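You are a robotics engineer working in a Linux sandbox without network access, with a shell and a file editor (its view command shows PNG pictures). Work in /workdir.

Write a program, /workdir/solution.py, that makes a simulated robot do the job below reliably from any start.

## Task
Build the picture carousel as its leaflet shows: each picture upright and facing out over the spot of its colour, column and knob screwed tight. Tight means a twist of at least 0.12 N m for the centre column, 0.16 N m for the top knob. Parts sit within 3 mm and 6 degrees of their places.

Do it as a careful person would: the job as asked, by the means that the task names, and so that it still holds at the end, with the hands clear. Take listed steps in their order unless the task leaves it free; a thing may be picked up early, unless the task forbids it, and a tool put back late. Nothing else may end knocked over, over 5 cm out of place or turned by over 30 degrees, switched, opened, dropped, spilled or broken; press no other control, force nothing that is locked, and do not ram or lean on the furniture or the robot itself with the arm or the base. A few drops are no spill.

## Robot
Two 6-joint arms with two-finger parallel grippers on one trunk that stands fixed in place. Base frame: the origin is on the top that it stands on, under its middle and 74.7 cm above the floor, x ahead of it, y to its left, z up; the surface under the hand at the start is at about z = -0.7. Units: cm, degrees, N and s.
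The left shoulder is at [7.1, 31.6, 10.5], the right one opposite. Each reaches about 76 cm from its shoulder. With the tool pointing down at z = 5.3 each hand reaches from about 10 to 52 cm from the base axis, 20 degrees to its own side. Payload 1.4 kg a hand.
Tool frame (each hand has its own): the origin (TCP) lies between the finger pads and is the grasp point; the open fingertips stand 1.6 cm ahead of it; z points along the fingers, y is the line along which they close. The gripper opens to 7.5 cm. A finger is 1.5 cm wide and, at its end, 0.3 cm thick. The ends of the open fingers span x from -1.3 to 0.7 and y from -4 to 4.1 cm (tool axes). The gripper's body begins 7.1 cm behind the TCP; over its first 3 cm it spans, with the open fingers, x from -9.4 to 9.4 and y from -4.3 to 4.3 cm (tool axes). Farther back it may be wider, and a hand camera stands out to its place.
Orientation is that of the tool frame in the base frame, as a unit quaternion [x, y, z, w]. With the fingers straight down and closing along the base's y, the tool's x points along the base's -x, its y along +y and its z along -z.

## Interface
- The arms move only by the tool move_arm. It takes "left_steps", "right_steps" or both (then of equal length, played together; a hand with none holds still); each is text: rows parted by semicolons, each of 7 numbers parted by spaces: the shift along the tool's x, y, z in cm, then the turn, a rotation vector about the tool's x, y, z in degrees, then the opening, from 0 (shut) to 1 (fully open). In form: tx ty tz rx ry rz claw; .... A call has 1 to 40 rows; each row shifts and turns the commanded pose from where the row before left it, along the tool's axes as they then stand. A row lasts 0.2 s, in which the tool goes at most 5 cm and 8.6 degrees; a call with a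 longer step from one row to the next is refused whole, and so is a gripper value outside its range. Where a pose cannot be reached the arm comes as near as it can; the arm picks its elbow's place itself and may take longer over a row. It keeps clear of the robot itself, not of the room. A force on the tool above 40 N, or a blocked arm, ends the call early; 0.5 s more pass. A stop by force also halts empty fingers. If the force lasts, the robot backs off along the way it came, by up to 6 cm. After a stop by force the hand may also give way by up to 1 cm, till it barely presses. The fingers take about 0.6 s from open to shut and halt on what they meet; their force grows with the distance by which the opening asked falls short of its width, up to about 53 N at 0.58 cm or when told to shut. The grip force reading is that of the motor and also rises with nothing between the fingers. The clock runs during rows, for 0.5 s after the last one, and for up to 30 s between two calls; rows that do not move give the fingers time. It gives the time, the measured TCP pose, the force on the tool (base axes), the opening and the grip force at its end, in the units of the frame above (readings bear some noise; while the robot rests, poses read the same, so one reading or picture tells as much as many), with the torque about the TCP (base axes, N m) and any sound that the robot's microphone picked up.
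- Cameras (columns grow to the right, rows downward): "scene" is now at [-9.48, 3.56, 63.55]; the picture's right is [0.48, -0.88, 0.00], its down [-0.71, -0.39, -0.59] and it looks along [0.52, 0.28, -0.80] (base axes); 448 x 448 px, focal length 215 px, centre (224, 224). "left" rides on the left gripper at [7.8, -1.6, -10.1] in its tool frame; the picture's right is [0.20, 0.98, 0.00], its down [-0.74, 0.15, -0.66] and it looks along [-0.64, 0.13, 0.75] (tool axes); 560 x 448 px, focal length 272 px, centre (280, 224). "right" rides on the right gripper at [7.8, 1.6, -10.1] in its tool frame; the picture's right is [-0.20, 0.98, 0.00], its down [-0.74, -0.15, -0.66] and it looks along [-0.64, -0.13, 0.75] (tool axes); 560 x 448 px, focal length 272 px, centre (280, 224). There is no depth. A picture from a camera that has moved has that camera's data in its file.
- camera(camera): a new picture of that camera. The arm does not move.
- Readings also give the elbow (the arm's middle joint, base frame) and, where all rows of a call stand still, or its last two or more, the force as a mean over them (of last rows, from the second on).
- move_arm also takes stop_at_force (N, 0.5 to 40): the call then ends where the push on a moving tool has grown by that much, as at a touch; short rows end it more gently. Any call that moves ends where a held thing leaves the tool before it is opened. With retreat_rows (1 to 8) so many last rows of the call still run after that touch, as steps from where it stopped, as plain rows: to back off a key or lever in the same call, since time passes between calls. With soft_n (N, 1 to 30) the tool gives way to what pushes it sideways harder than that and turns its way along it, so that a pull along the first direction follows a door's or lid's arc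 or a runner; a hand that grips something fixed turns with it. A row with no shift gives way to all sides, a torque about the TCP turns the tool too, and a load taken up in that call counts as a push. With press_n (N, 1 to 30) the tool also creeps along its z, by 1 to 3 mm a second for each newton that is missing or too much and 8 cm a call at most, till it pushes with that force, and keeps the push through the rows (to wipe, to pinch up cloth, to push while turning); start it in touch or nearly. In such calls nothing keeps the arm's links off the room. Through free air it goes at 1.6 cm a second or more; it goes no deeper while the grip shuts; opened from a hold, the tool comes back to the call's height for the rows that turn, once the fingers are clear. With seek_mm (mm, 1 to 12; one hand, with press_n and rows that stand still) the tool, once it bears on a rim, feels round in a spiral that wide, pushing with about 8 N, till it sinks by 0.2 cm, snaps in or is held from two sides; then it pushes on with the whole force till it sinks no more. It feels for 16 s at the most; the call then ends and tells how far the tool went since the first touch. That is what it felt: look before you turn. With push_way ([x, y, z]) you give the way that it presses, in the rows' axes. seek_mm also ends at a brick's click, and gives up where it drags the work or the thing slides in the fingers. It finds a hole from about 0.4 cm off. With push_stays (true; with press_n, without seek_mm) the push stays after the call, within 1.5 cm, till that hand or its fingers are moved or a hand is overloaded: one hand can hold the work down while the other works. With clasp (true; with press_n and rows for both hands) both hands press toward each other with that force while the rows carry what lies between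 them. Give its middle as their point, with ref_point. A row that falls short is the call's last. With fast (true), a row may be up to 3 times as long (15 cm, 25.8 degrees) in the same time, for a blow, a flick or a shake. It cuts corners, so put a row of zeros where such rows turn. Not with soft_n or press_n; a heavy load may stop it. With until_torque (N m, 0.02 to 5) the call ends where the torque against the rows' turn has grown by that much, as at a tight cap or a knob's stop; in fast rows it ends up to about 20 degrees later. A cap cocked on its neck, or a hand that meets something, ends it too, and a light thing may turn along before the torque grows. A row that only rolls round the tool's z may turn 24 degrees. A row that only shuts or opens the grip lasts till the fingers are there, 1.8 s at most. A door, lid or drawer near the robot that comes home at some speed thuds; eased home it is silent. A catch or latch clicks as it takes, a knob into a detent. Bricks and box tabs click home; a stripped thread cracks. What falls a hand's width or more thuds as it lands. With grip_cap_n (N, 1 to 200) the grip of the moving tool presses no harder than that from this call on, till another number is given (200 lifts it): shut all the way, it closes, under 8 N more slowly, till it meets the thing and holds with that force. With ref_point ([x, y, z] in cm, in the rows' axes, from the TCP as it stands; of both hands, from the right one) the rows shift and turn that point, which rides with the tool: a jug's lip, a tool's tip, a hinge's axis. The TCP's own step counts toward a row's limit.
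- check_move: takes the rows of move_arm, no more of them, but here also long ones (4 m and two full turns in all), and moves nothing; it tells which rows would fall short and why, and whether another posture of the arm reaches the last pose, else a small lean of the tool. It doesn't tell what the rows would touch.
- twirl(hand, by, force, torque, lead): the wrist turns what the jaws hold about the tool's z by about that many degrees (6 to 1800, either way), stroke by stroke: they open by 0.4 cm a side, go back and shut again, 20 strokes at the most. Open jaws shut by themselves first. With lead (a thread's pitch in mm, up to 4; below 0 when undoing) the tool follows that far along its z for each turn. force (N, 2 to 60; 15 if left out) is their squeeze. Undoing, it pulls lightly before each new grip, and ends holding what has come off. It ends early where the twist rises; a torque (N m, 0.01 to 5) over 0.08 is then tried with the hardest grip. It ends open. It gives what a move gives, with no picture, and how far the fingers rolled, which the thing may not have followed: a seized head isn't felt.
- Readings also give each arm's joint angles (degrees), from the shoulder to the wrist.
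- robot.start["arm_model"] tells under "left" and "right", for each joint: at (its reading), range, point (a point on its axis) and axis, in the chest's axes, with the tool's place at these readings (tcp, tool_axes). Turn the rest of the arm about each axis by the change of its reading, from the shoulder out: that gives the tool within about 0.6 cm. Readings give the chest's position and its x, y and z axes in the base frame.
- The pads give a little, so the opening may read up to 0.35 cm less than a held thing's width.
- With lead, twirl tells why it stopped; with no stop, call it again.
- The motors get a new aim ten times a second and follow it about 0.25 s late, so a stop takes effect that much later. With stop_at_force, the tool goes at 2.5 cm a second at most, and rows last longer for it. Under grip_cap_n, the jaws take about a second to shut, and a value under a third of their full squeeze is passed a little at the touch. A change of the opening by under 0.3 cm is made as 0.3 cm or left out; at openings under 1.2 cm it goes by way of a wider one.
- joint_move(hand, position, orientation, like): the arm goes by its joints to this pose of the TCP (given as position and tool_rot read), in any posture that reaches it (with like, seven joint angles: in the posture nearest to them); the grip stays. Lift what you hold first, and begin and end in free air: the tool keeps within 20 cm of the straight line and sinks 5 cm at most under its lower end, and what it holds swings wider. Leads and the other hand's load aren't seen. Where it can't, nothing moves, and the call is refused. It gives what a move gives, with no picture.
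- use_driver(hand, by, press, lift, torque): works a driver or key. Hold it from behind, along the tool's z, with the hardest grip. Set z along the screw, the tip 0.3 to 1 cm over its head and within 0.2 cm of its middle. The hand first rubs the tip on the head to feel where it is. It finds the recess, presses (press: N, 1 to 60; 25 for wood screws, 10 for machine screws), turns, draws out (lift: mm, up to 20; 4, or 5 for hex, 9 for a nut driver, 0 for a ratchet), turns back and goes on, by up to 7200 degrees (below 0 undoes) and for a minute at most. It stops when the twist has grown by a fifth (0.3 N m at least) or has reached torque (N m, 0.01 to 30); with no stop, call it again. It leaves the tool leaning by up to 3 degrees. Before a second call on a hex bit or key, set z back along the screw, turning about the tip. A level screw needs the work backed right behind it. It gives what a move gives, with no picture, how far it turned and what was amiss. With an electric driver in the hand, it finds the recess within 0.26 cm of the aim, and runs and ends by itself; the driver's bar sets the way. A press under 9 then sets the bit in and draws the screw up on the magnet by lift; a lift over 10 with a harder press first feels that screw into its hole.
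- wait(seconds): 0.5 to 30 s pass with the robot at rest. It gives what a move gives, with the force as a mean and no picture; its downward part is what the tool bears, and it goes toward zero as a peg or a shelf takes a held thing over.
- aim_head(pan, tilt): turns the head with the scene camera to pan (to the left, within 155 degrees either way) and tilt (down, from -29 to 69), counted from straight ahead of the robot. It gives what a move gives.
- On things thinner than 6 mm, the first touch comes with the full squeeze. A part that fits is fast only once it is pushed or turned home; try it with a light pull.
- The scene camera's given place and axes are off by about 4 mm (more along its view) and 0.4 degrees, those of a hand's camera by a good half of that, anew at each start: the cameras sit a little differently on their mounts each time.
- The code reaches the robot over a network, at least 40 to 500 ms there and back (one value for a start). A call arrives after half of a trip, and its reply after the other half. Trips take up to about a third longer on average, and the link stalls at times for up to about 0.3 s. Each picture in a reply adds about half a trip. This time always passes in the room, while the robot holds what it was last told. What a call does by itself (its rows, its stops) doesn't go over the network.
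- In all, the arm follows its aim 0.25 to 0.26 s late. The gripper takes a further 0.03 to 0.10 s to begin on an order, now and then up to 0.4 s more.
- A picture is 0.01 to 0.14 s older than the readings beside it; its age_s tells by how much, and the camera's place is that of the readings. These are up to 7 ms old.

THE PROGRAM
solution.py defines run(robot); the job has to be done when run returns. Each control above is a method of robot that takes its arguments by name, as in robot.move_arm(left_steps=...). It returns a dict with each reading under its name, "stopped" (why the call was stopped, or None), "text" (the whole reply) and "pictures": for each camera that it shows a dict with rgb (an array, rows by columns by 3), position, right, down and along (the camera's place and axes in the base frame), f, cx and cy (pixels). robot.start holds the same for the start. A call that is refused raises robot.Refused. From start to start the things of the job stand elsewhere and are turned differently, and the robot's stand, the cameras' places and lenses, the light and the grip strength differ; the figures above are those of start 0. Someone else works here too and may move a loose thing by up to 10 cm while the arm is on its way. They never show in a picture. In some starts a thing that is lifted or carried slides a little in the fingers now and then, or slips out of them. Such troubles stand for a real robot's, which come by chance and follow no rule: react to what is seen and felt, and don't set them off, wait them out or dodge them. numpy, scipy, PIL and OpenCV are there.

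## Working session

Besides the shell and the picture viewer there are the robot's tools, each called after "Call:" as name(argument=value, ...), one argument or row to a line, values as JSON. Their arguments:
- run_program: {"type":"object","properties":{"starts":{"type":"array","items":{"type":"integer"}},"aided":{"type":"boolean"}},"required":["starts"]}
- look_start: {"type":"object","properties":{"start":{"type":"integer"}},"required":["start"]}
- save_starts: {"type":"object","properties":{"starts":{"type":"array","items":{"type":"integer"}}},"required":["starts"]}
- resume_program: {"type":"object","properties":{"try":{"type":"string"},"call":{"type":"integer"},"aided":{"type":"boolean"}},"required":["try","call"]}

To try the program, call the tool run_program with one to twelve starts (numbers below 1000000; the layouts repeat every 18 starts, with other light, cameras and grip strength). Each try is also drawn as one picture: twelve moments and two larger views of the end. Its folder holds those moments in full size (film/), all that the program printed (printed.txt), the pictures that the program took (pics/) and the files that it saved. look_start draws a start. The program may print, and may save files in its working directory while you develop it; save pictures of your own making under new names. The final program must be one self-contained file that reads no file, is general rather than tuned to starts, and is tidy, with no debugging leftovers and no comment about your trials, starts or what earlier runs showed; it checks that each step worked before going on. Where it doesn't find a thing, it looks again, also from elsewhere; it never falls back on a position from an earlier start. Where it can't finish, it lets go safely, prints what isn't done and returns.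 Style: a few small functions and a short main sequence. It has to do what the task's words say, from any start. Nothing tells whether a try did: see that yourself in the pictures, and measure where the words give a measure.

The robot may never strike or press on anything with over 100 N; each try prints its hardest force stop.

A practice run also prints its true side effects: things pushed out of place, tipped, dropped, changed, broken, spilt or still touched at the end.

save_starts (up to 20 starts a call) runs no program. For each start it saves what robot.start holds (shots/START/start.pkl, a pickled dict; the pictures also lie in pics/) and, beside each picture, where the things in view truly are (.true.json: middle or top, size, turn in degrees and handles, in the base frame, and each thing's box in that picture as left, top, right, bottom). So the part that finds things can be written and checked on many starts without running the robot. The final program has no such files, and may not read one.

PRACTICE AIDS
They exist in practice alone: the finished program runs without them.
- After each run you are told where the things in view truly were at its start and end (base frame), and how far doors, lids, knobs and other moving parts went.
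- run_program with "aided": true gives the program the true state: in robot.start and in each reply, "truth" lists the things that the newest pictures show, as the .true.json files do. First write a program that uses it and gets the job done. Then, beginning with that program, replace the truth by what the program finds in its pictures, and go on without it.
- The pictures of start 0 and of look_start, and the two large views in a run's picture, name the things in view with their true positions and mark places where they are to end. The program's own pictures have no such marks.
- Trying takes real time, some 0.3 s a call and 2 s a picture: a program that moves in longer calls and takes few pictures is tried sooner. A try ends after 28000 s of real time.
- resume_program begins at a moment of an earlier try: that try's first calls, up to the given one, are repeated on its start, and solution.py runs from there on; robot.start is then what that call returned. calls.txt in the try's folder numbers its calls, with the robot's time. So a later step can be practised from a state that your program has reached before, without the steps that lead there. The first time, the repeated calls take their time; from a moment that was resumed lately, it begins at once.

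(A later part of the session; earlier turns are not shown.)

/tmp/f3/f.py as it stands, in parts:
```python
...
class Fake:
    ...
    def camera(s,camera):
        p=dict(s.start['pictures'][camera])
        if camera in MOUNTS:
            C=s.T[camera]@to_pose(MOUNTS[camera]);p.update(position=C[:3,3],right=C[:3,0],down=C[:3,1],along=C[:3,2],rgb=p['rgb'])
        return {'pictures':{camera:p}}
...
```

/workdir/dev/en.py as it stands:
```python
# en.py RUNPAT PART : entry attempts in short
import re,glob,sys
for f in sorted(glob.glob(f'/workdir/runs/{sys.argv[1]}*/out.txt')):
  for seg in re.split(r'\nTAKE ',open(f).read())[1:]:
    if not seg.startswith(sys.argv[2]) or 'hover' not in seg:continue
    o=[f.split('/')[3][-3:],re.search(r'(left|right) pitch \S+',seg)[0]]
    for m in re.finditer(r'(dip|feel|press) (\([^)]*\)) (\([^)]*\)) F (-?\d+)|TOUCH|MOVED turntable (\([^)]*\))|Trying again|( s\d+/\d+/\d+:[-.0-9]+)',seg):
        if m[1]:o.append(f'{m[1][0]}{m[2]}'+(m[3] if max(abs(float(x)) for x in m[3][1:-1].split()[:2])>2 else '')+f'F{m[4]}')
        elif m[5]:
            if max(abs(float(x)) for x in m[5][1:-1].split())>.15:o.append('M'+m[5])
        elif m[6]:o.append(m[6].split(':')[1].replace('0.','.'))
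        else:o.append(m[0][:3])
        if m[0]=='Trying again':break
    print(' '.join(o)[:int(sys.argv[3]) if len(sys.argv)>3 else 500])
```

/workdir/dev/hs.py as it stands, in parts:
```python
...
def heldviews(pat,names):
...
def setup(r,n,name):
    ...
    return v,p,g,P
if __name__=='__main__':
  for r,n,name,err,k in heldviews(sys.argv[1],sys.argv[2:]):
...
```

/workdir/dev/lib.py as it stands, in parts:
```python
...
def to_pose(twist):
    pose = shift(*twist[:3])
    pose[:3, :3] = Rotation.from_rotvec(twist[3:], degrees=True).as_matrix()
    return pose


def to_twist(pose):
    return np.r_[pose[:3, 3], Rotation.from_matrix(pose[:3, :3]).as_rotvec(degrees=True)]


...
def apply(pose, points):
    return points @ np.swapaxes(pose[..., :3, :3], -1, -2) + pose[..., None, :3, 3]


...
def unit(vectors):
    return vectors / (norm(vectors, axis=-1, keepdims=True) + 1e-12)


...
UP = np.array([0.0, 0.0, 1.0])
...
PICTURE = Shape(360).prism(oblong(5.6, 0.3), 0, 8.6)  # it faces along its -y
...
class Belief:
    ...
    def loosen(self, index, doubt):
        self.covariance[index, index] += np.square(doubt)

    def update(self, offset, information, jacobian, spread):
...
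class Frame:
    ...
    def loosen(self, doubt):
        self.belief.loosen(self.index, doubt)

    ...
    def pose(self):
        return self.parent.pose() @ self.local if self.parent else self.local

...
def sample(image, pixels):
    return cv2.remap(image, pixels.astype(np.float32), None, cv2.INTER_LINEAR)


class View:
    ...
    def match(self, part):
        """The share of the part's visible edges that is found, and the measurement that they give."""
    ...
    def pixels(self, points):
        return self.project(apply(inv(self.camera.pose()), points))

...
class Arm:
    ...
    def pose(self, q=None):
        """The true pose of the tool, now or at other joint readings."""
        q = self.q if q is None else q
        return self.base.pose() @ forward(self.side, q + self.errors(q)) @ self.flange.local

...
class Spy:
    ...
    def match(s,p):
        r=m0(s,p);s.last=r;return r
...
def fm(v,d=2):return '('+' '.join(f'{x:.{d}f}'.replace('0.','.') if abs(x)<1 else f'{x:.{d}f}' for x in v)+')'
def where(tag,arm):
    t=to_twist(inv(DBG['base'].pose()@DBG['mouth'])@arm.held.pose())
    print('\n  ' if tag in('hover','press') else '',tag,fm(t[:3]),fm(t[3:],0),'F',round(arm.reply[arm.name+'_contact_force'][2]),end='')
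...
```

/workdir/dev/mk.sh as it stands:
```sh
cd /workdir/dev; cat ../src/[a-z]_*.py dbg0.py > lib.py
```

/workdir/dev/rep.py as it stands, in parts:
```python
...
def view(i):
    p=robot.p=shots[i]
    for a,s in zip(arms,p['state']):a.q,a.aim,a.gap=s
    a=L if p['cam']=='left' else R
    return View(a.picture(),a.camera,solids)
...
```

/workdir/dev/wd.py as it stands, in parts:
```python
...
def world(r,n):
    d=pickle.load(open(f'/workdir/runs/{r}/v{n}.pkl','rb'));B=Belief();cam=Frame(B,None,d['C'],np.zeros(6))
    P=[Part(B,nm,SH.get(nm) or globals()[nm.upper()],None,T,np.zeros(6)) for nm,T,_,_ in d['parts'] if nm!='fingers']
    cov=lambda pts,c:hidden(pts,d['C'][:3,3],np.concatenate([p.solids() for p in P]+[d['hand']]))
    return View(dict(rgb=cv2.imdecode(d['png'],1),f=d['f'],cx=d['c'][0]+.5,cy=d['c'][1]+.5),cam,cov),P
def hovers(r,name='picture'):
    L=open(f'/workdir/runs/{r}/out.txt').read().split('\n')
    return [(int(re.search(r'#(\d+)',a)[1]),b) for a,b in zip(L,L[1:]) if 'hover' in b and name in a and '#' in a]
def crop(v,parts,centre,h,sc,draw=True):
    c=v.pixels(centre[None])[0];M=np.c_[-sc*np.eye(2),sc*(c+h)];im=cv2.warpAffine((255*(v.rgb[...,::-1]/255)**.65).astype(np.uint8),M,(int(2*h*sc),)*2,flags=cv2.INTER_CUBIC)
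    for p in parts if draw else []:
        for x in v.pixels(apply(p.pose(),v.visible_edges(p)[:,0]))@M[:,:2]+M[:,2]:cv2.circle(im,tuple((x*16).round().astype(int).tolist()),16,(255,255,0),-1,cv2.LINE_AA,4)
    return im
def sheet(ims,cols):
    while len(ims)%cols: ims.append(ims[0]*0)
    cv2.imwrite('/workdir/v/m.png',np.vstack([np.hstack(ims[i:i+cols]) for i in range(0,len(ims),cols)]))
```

View /workdir/v/m.png

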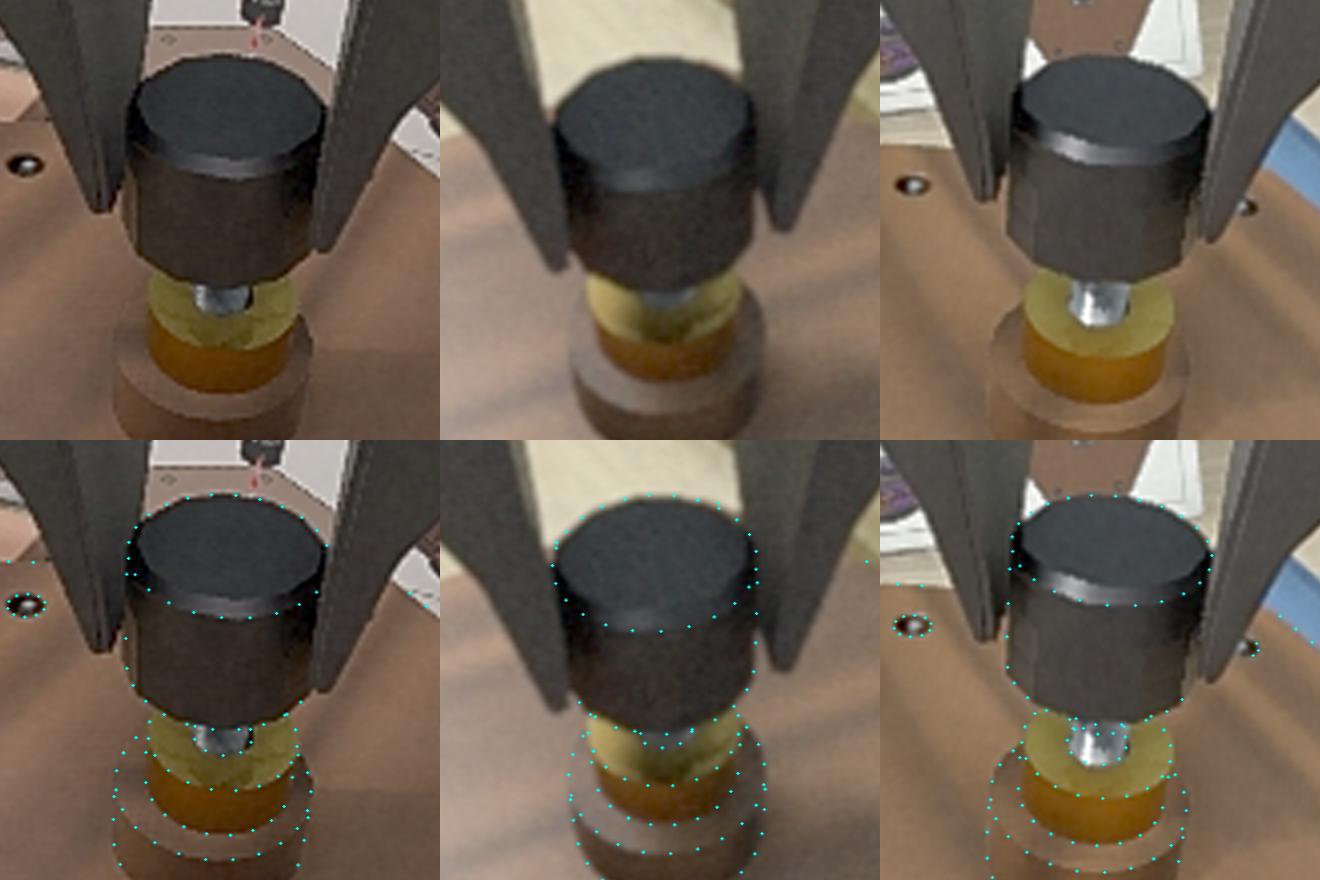

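```bash
cd /workdir; python3 dev/en.py 034_start114 glide 700; grep -E "glide 0.*ERR" runs/034_start114/out.txt | sed -n '4,12p' | cut -c1-150; grep "pad " runs/034_start114/out.txt | cut -c1-100; echo ---120; sed -n '/TAKE post/,/Trying/p' runs/034_start120/out.txt | tail -12 | cut -c1-420; echo ---119;  sed -n '/TAKE picture/,/Trying/p' runs/034_start119/out.txt | cut -c1-260 | head -18
```

```text
114 right pitch 15 d(-.09 -.01 -.31)F0 f(-.09 -.01 -.31)F0
114 left pitch 25 d(.04 -.11 -.03)F4 TOU f(.13 .10 .07)F4 d(-.11 -.04 -.04)F5 TOU f(.02 .18 .04)F3 d(-.04 -.04 -.05)F4 f(-.01 .20 .03)F4 d(.04 -.04 -.02)F4 TOU f(.03 .23 .04)F3 d(-.12 -.03 -.05)F5 TOU f(.10 .03 .06)F5 d(.00 .05 -.04)F4 TOU f(.10 .14 .08)F4 d(-.06 -.05 -.02)F3 TOU f(.07 .14 .07)F4 Try
  #25 foot 0.74 , glide 0.87  (-.02 -.02 .05) ERR (.07 .05 -.04) z 1.25 tilt 0 0 DEV (-.02 -.02 .05 .31 -.72 -.00)
  #30 foot 0.71 , glide 0.56  ERR (.06 .01 -.01) z 4.25 tilt 1 0
  #31 foot 0.72 , glide 0.61  ERR (.07 .00 -.02) z 4.25 tilt 1 0 m2.5 m1.3 m0.9 m1.7 m0.4
  #32 foot 0.66 , glide 0.51  ERR (.05 .03 -.12) z 2.75 tilt 0 0 m0.5
  #33 foot 0.66 , glide 0.73  ERR (-.03 -.00 -.06) z 3.05 tilt 1 0 m3.0 m0.6
  #34 foot 0.68 , glide 0.52  ERR (-.01 .06 -.10) z 3.15 tilt 1 0 m0.8
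  #35 foot 0.65 , glide 0.61  ERR (-.01 .04 -.06) z 2.95 tilt 1 0 m4.4 m2.8 m0.4
  #36 foot 0.67 , glide 0.59  ERR (-.00 .03 -.06) z 3.45 tilt 2 0 m0.5
  #37 foot 0.66 , glide 0.69  ERR (-.02 .02 -.02) z 2.95 tilt 1 0 m5.1 m2.4 m0.7
  #20 tray 0.60 , glide 0.00 NO  pad 0.85 (-.06 -.04) gap 1.24
  #28 tray 0.60 , glide 0.76  pad 0.68 (.02 .00) gap 1.24
---120
SAVE c253 call 253 t 417.2

TAKE post t=417.2 call=253 left pitch 5 [-30, 30, 74, 72, 92, 4]
  #69 post rack 0.73 , post 0.75  m4.2 m0.5
  #70 post rack 0.71 , post 0.67  m0.4
  #71 post rack 0.71 , post 0.67  pad 8.72 (-.05 -.01) gap 1.85
  #72 post 0.70 (-.0 .0 -.6 .5 .2 .5)
  #73 turntable 0.68 , post 0.73  ERR (-.10 .05 .43) z 4.55 tilt 8 0
  #74 turntable 0.69 , post 0.74  ERR (-.20 .18 .35) z 4.55 tilt 8 0 m1.0 m1.8 m1.2 m0.6
  #75 turntable 0.62 , post 0.72  ERR (-.08 .07 .31) z 2.15 tilt 1 0 m0.7
   hover (-.24 .13 .71) (1 1 0) F -1 MOVED turntable (.3 -.3 .6) 0 tilt 9 dip (-.26 .31 -.16) (-0 0 -0) F 5 (-.26 .31 -.16) (-.26 .31 -.16) (-.05 .31 -.03) (-.27 .11 -.07) MOVED turntable (-.2 -.3 -.1) 2 tilt 8 (-.10 .18 -.07) (-.32 -.07 -.09) (-.10 .28 -.10) (-.09 -.25 -.09) MOVED turntable (1.5 -.4 -.1) -10 tilt 9 (-.21 1.74 -.39) feel (-.21 1.74 -.39) (3 0 -0) F 0 MOVED turntable (.4 .0 .0) -1 tilt 9
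  #76 turntable 0.14 NO Trying again, since the turntable is not where it was.
---119
TAKE picture t=877.4 call=498 left pitch 15 [33, 3, 111, 57, 77, -55]
  #138 picture rack 0.68 , picture 0.72  m0.4 m0.3
  #139 picture rack 0.68 , picture 0.77  m0.2
  #140 picture rack 0.63 , picture 0.65  pad 7.44 (-.06 .10) gap 0.21
  #141 picture 0.75 (1.8 .4 .5 2.7 -10.5 -.8)
  #142 turntable 0.49 , picture 0.75  ERR (.92 .42 .59) z 12.65 tilt 4 0
  #143 turntable 0.50 , picture 0.75  ERR (.93 .42 .59) z 12.65 tilt 4 0, post 0.49 (.1 -.1 .4 .5 .3 -.2), post 0.46  GRV (-.10 .01 .10 .03) m5.1 m8.5 m8.4 m8.0 m8.3
  #144 turntable 0.48 , picture 0.75  ERR (.92 .46 .48) z 10.75 tilt 8 0, post 0.45 , post 0.46  GRV (-.01 -.02 -.01 .01) m9.1 m9.2 m9.0 m9.4 m8.9
  #145 turntable 0.49 , picture 0.73  ERR (.92 .43 .48) z 10.75 tilt 8 0, post 0.48 (.1 -.1 .3 .2 .2 -.3), post 0.47  GRV (-.05 -.01 .10 .02) m9.2 m9.3 m8.9 m9.0 m8.4
  #146 turntable 0.48 , picture 0.74  ERR (.88 .48 .49) z 10.75 tilt 8 0, post 0.47 (.1 -.1 .3 .2 .2 -.3), post 0.46  GRV (-.06 -.01 .05 .01) m9.0 m9.0 m9.0 m8.9 m9.2
  #147 turntable 0.48 , picture 0.72  ERR (.93 .43 .49) z 10.75 tilt 8 0, post 0.46 , post 0.43  GRV (-.03 -.01 .03 .03) m8.7 m9.0 m8.9 m8.8 m9.0
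  #148 turntable 0.48 , picture 0.73  ERR (.92 .42 .49) z 10.75 tilt 8 0, post 0.45 , post 0.42  GRV (-.05 -.01 .01 .03) m8.8 m9.1 m9.1 m8.7 m8.6Trying again, since the left hand could not be lined up.
```

```bash
cd /workdir/dev; python3 - <<'E'
from hs import *
ims=[]
for r,n in [('034_start119',142),('034_start109',200),('034_start118',147),('034_start122',163),('034_start112',0)]:
    n=n or hovers(r)[0][0]
    v,p,g,P=setup(r,n,'picture')
    c=apply(p.pose(),4.3*UP)[0]+0
    c=apply(p.pose(),np.array([(x,0,z) for x in(-2.8,2.8) for z in (0,8.6)]));c=c[np.argsort(norm(c-v.camera.pose()[:3,3],axis=1))];c=.25*c[0]+.75*c[c[:,2].argsort()[:2]][norm(c[c[:,2].argsort()[:2]]-v.camera.pose()[:3,3],axis=1).argmin()];c=c+UP*4.5
    ims.append(np.hstack([crop(v,[p],c,110,3,d)[:,250:400] for d in(0,1)]))
sheet(ims,5)
a=cv2.imread('/workdir/v/m.png');ims=[]
for n in (20,28,29,32,35):
  try:
    v,P=world('034_start114',n);_,p,g,_=setup('034_start114',n,'glide');ims.append(crop(v,[q for q in P if q.name in('glide','foot')],p.pose()[:3,3],50,3))
  except Exception as e:ims.append(np.zeros((300,300,3),np.uint8))
cv2.imwrite('/workdir/v/m.png',np.vstack([a,np.hstack(ims)]))
E
```

```text
(no output)
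```

View /workdir/v/m.png

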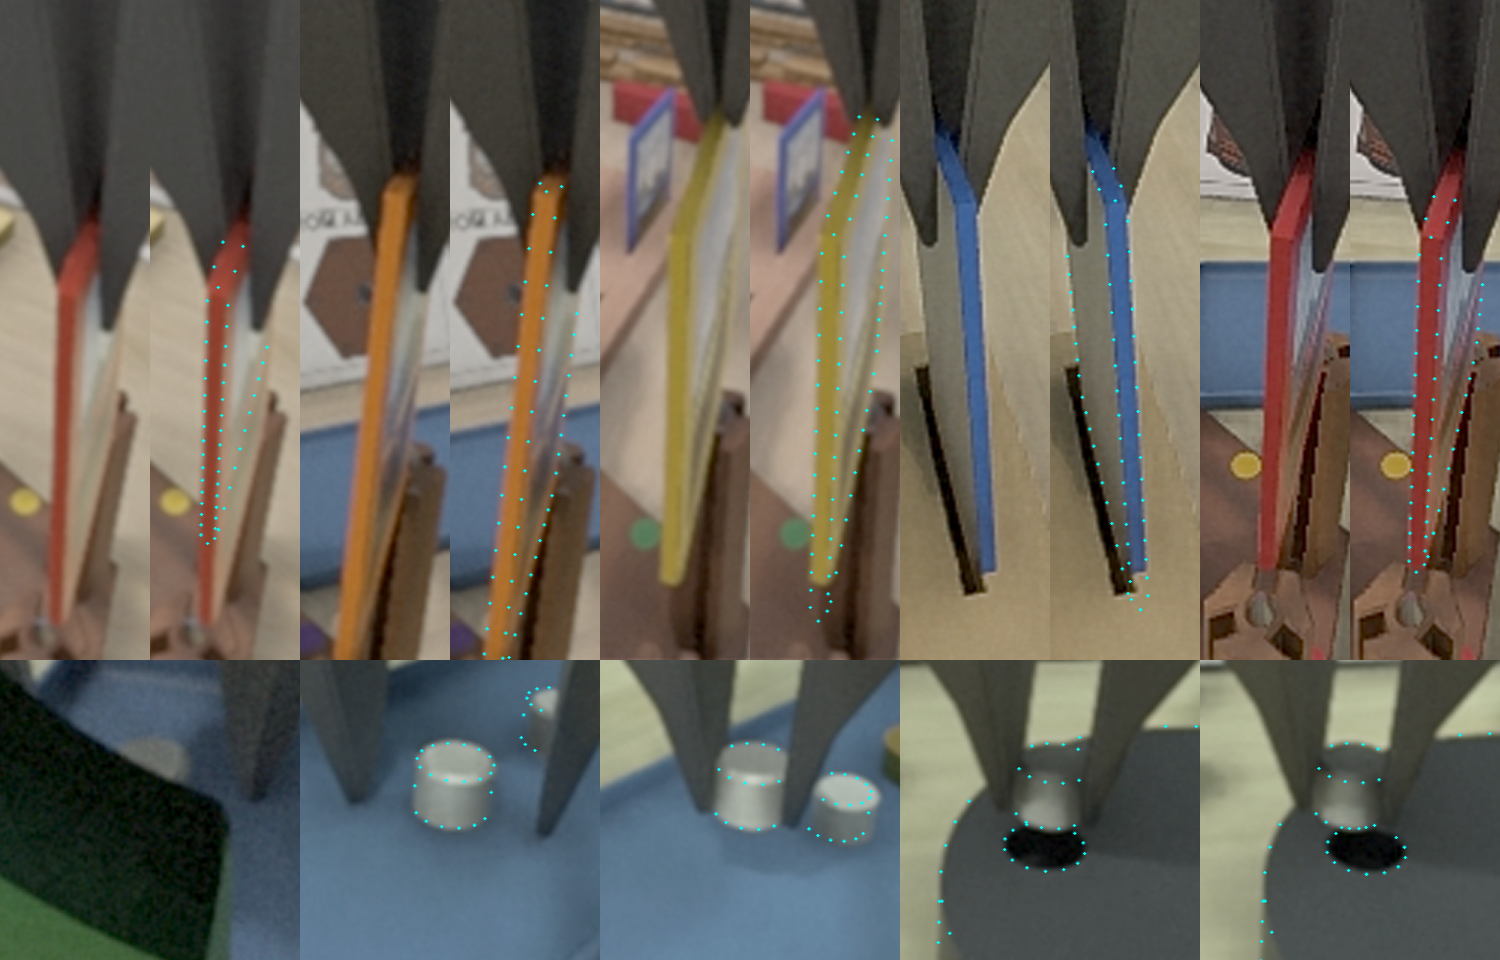

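```bash
cd /workdir/dev; cat > hs2.py <<'E'
from hs import *
import lib
rep=int(sys.argv[1]);E0=PICTURE.edges
PICTURE.edges=np.repeat(E0,np.where(abs(E0[:,1,1])>.9,rep,1),0)
rng=np.random.default_rng(1);R=[]
L=[x for x in heldviews('034*',['picture']) if x[4] in(1,3) and norm(x[3])<.17][::2]
for r,n,name,err,k in L:
    try:v,p,g,P=setup(r,n,name)
    except FileNotFoundError:continue
    T=p.pose();G=g.local;C=p.belief.covariance.copy()
    for s in range(3):
        d=np.zeros(6) if s==0 else np.array([rng.normal()*.15,0,-rng.uniform(.3,1.3)*(s==1),0,rng.normal()*(3 if s==1 else 7),0]);row=[]
        for doubt in (np.zeros(6),[0.3,0,0.6,0.5,6,1],[0.2,0,0.6,0.1,5,.3]):
            g.local=G@to_pose(d);p.belief.covariance=C.copy();g.loosen(doubt);sh,m=v.match(p)
            if m:p.belief.update(*m)
            e=to_twist(inv(T)@p.pose());row.append([sh,abs(e[0]),abs(e[2]),abs(e[4])])
        R.append(row)
R=np.array(R).reshape(-1,3,3,4)
for h in (1,2):
  for mg in (.04,.07,.1,.14):
    up=R[:,:,h,0]-R[:,:,0,0]>mg;e=np.where(up[...,None],R[:,:,h,1:],R[:,:,0,1:])
    print(rep,h,mg,len(R),'up',up.mean(0),'bad',((e[...,0]>.25)|(e[...,1]>.4)|(e[...,2]>3)).mean(0))
E
sh mk.sh; (OMP_NUM_THREADS=1 python3 hs2.py 1 > /tmp/a1 & OMP_NUM_THREADS=1 python3 hs2.py 12 > /tmp/a2; wait; OMP_NUM_THREADS=1 python3 hs2.py 25 > /tmp/a3); cat /tmp/a1 /tmp/a2 /tmp/a3
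```

```text
1 1 0.04 27 up [0.   0.89 0.7 ] bad [0.   0.33 0.3 ]
1 1 0.07 27 up [0.   0.74 0.52] bad [0.   0.41 0.41]
1 1 0.1 27 up [0.   0.48 0.41] bad [0.   0.63 0.52]
1 1 0.14 27 up [0.   0.19 0.22] bad [0.   0.85 0.63]
1 2 0.04 27 up [0.   0.93 0.63] bad [0.  0.3 0.3]
1 2 0.07 27 up [0.   0.78 0.48] bad [0.   0.41 0.37]
1 2 0.1 27 up [0.   0.56 0.33] bad [0.   0.59 0.48]
1 2 0.14 27 up [0.   0.19 0.26] bad [0.   0.85 0.56]
12 1 0.04 27 up [0.04 0.74 0.63] bad [0.07 0.59 0.56]
12 1 0.07 27 up [0.04 0.59 0.59] bad [0.07 0.59 0.59]
12 1 0.1 27 up [0.04 0.52 0.52] bad [0.07 0.63 0.59]
12 1 0.14 27 up [0.   0.44 0.44] bad [0.04 0.67 0.63]
12 2 0.04 27 up [0.04 0.85 0.63] bad [0.07 0.56 0.44]
12 2 0.07 27 up [0.04 0.63 0.59] bad [0.07 0.59 0.48]
12 2 0.1 27 up [0.04 0.56 0.56] bad [0.07 0.63 0.48]
12 2 0.14 27 up [0.   0.41 0.44] bad [0.04 0.7  0.52]
25 1 0.04 27 up [0.15 0.63 0.59] bad [0.22 0.78 0.74]
25 1 0.07 27 up [0.11 0.59 0.48] bad [0.19 0.78 0.7 ]
25 1 0.1 27 up [0.07 0.48 0.44] bad [0.19 0.74 0.74]
25 1 0.14 27 up [0.04 0.44 0.3 ] bad [0.19 0.74 0.74]
25 2 0.04 27 up [0.11 0.67 0.52] bad [0.22 0.7  0.56]
25 2 0.07 27 up [0.04 0.56 0.44] bad [0.19 0.74 0.52]
25 2 0.1 27 up [0.04 0.48 0.41] bad [0.19 0.74 0.56]
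25 2 0.14 27 up [0.04 0.44 0.37] bad [0.19 0.74 0.56]
```

```bash
cd /workdir/dev; cat > hs3.py <<'E'
from hs import *
def overhang(view,part):
    side=np.sign((inv(part.pose())@view.camera.pose())[0,3])
    heights=np.arange(5,-3.5,-0.05)
    strip=sample(view.rgb.astype(np.float32),view.pixels(apply(part.pose(),np.outer(heights,UP)+[2.8*side,0,0]))[None])[0]
    tone=np.log(strip+10)-np.log(np.median(strip[:45],0)+10)
    unlike=norm(tone-0.6*tone.mean(1,keepdims=True),axis=1)
    return heights[np.cumsum(np.minimum(unlike,0.3)-0.15).argmin()],strip,unlike
if __name__=='__main__':
  R=[];S=[]
  for r,n,name,err,k in heldviews('03[34]*',['picture']):
    if k>3:continue
    try:v,p,g,P=setup(r,n,name)
    except FileNotFoundError:continue
    e,st,u=overhang(v,p);d=unit(p.pose()[:3,3]-v.camera.pose()[:3,3]);R.append((e,norm(err),r[-3:],n,fm(err)));S.append(st)
  E=np.array([x[:2] for x in R]);ok=E[:,1]<.2
  print(len(E),ok.sum(),np.percentile(E[ok,0],[0,1,5,25,50,75,95,99,100]))
  I=[i for i,x in enumerate(R) if abs(x[0])>.35 or x[1]>.35]
  for i in I:print(round(R[i][0],2),*R[i][2:],end='; ')
  im=np.vstack([np.repeat(S[i][None],4,0) for i in I])[...,::-1].astype(np.uint8).copy()
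  for j,i in enumerate(I):im[4*j,int(round((5-R[i][0])/.05))]=(255,255,0);im[4*j+3,100]=255
  cv2.imwrite('/workdir/v/m.png',cv2.resize(im,None,fx=4,fy=4,interpolation=0))
E
python3 hs3.py
```

```text
198 137 [0.15 0.15 0.2  0.3  0.55 0.75 0.96 1.26 1.55]
0.35 108 150 (.06 -.06 .01); 0.35 108 151 (.04 -.07 .01); 0.5 108 152 (.07 -.06 .00); 1.0 108 181 (-.18 .14 .04); 1.0 108 182 (-.20 .14 .04); 1.0 108 183 (-.20 .09 .05); 1.05 108 212 (-.14 .06 .02); 1.05 108 213 (-.15 .05 .01); 1.05 108 214 (-.12 .03 -.02); 0.75 114 187 (-.25 .06 .24); 0.75 114 188 (-.25 .04 .20); 0.8 114 189 (-.24 .02 .16); 0.35 114 230 (.04 -.10 .11); 0.35 114 231 (.03 -.11 .13); 0.45 114 232 (.10 -.08 .11); 0.8 121 123 (-.12 .03 -.09); 0.75 121 124 (-.11 .01 -.08); 0.7 121 125 (-.11 .02 -.08); 0.65 124 126 (-.16 -.09 .06); 0.75 124 127 (-.17 -.09 .05); 0.75 124 128 (-.07 -.07 -.06); 0.8 125 124 (-.07 -.02 -.03); 0.9 125 125 (-.06 -.02 -.03); 0.65 125 126 (.01 -.05 -.05); 0.7 108 136 (.07 -.09 .03); 0.75 108 137 (.04 -.09 .02); 0.75 108 138 (.02 -.05 -.01); 1.1 108 156 (-.30 .20 .06); 1.1 108 157 (-.32 .22 .08); 1.1 108 158 (-.35 .24 .13); 0.25 108 173 (-.14 .07 .32); 0.35 108 175 (-.11 .01 .40); 0.8 108 186 (-.12 .20 .04); 0.85 108 187 (-.14 .22 .03); 1.05 108 188 (-.15 .25 .02); 0.45 108 200 (-.02 .09 .14); 0.5 108 201 (-.04 .10 .13); 0.95 108 202 (-.19 .19 .14); 0.7 109 121 (-.09 .05 .05); 0.7 109 122 (-.10 .05 .06); 0.7 109 123 (-.12 .09 .04); 0.85 109 139 (-.10 -.02 .07); 0.9 109 140 (-.11 -.01 .07); 0.95 109 141 (-.15 .06 .05); 0.75 109 156 (-.08 -.00 -.01); 0.8 109 157 (-.10 .00 -.02); 0.9 109 158 (-.08 -.03 -.07); 0.8 109 200 (-.24 .11 -.02); 0.15 109 215 (-.19 .12 .35); 0.15 109 216 (-.21 .12 .37); 1.1 109 217 (-.36 .25 .27); 0.35 110 130 (-.03 -.16 .00); 0.4 110 131 (-.02 -.08 .02); 0.8 110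 143 (.02 -.03 -.04); 0.8 110 144 (.01 -.03 -.03); 0.8 110 145 (-.02 -.04 -.07); 0.65 110 156 (.04 -.01 -.07); 0.7 110 157 (.03 -.02 -.06); 0.65 110 158 (-.04 .00 .01); 0.35 110 169 (.09 -.15 .09); 0.35 110 170 (.09 -.15 .09); 0.8 110 171 (.00 -.01 .01); 0.85 110 183 (-.03 .00 .10); 1.0 110 184 (-.05 -.01 .10); 0.9 110 185 (-.04 .01 .11); 0.65 110 196 (-.16 .06 .13); 0.75 110 197 (-.18 .08 .13); 0.75 110 198 (-.09 .08 .13); 0.55 111 118 (-.11 .08 -.05); 0.6 111 119 (-.12 .07 -.05); 0.65 111 120 (-.09 .05 -.14); 0.45 111 131 (.06 .06 -.11); 0.6 111 132 (.05 .05 -.14); 0.65 111 133 (.04 .05 -.11); 0.55 111 144 (-.06 .04 -.07); 0.55 111 145 (-.06 .02 -.07); 0.6 111 146 (-.09 .02 -.09); 0.35 111 161 (-.06 -.03 .02); 0.7 111 173 (-.21 .18 .01); 0.7 111 174 (-.12 .19 .01); 0.7 111 175 (-.16 .15 .06); 0.7 111 186 (-.09 .17 -.06); 0.7 111 187 (-.08 .15 -.08); 0.75 111 188 (-.06 .15 -.09); 0.35 112 139 (.13 .05 .05); 0.5 112 155 (.15 -.04 -.08); 0.55 112 156 (.15 -.05 -.09); 0.6 112 157 (.04 -.12 -.09); 0.65 113 128 (.03 -.01 .00); 0.65 113 129 (.12 -.02 -.00); 0.6 113 130 (.09 .06 -.06); 0.9 113 137 (-.06 .21 .06); 0.85 113 138 (-.08 .22 .10); 1.95 113 139 (-.17 .25 .16); 0.4 113 155 (-.10 .01 .07); 0.4 113 156 (-.05 -.01 .05); 0.5 113 168 (-.13 .01 .04); 0.5 113 169 (-.12 .01 .04); 0.6 113 170 (-.14 .05 .12); 0.8 113 187 (.02 .10 -.14); 0.4 113 199 (-.05 -.03 .10); 0.45 113 200 (-.05 -.05 .07); 0.6 113 201 (-.08 -.01 .06); 0.95 115 127 (-.12 -.17 .13); 0.9 115 128 (-.14 -.19 .12); 0.9 115 129 (-.14 -.13 .06); 0.45 115 141 (-.11 -.16 .01); 0.7 115 142 (-.08 -.15 -.05); 0.5 115 143 (-.08 -.13 -.08); 0.95 115 154 (.02 .08 -.11); 0.95 115 155 (.02 .10 -.16); 0.95 115 156 (.03 .11 -.20); 0.25 115 174 (.13 .36 -.20); 0.75 115 175 (.07 .22 -.27); 0.75 115 176 (.09 .21 -.32); 0.4 115 190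 (.09 .02 .15); 0.75 115 191 (.06 .14 -.01); 0.55 115 203 (-.03 .18 .09); 0.55 115 204 (-.03 .16 .09); 0.55 115 205 (-.03 .11 .07); 0.65 118 133 (-.02 -.09 -.07); 0.65 118 134 (-.02 -.11 -.10); 0.85 118 135 (.01 -.00 -.14); 1.25 118 147 (-.11 .34 .05); 1.35 118 148 (-.12 .42 .07); 1.75 118 149 (-.13 .56 .02); 0.95 118 167 (-.02 -.18 -.03); 1.55 118 192 (-.10 -.14 -.05); 1.35 118 193 (-.09 -.12 -.11); 1.5 118 194 (-.10 -.15 -.17); 0.7 118 205 (-.03 -.24 .05); 0.75 118 206 (-.04 -.25 .04); 0.85 118 207 (-.01 -.27 -.02); -3.45 119 142 (.92 .42 .59); -3.45 119 143 (.93 .42 .59); -3.45 119 144 (.92 .46 .48); 0.75 122 137 (-.09 -.07 -.09); 0.75 122 138 (-.05 -.08 -.09); 1.1 122 139 (-.02 -.05 -.07); 0.9 122 150 (-.21 -.15 .02); 0.8 122 151 (-.18 -.15 .03); 0.75 122 152 (-.16 -.12 .04); 1.0 122 164 (-.19 -.16 .01); 0.8 122 165 (-.13 -.15 .03); 0.5 122 166 (.13 -.05 -.04); 0.55 122 191 (-.03 -.07 -.02); 0.55 122 192 (-.01 -.08 -.03); 0.55 122 193 (-.03 -.07 -.10); 
```

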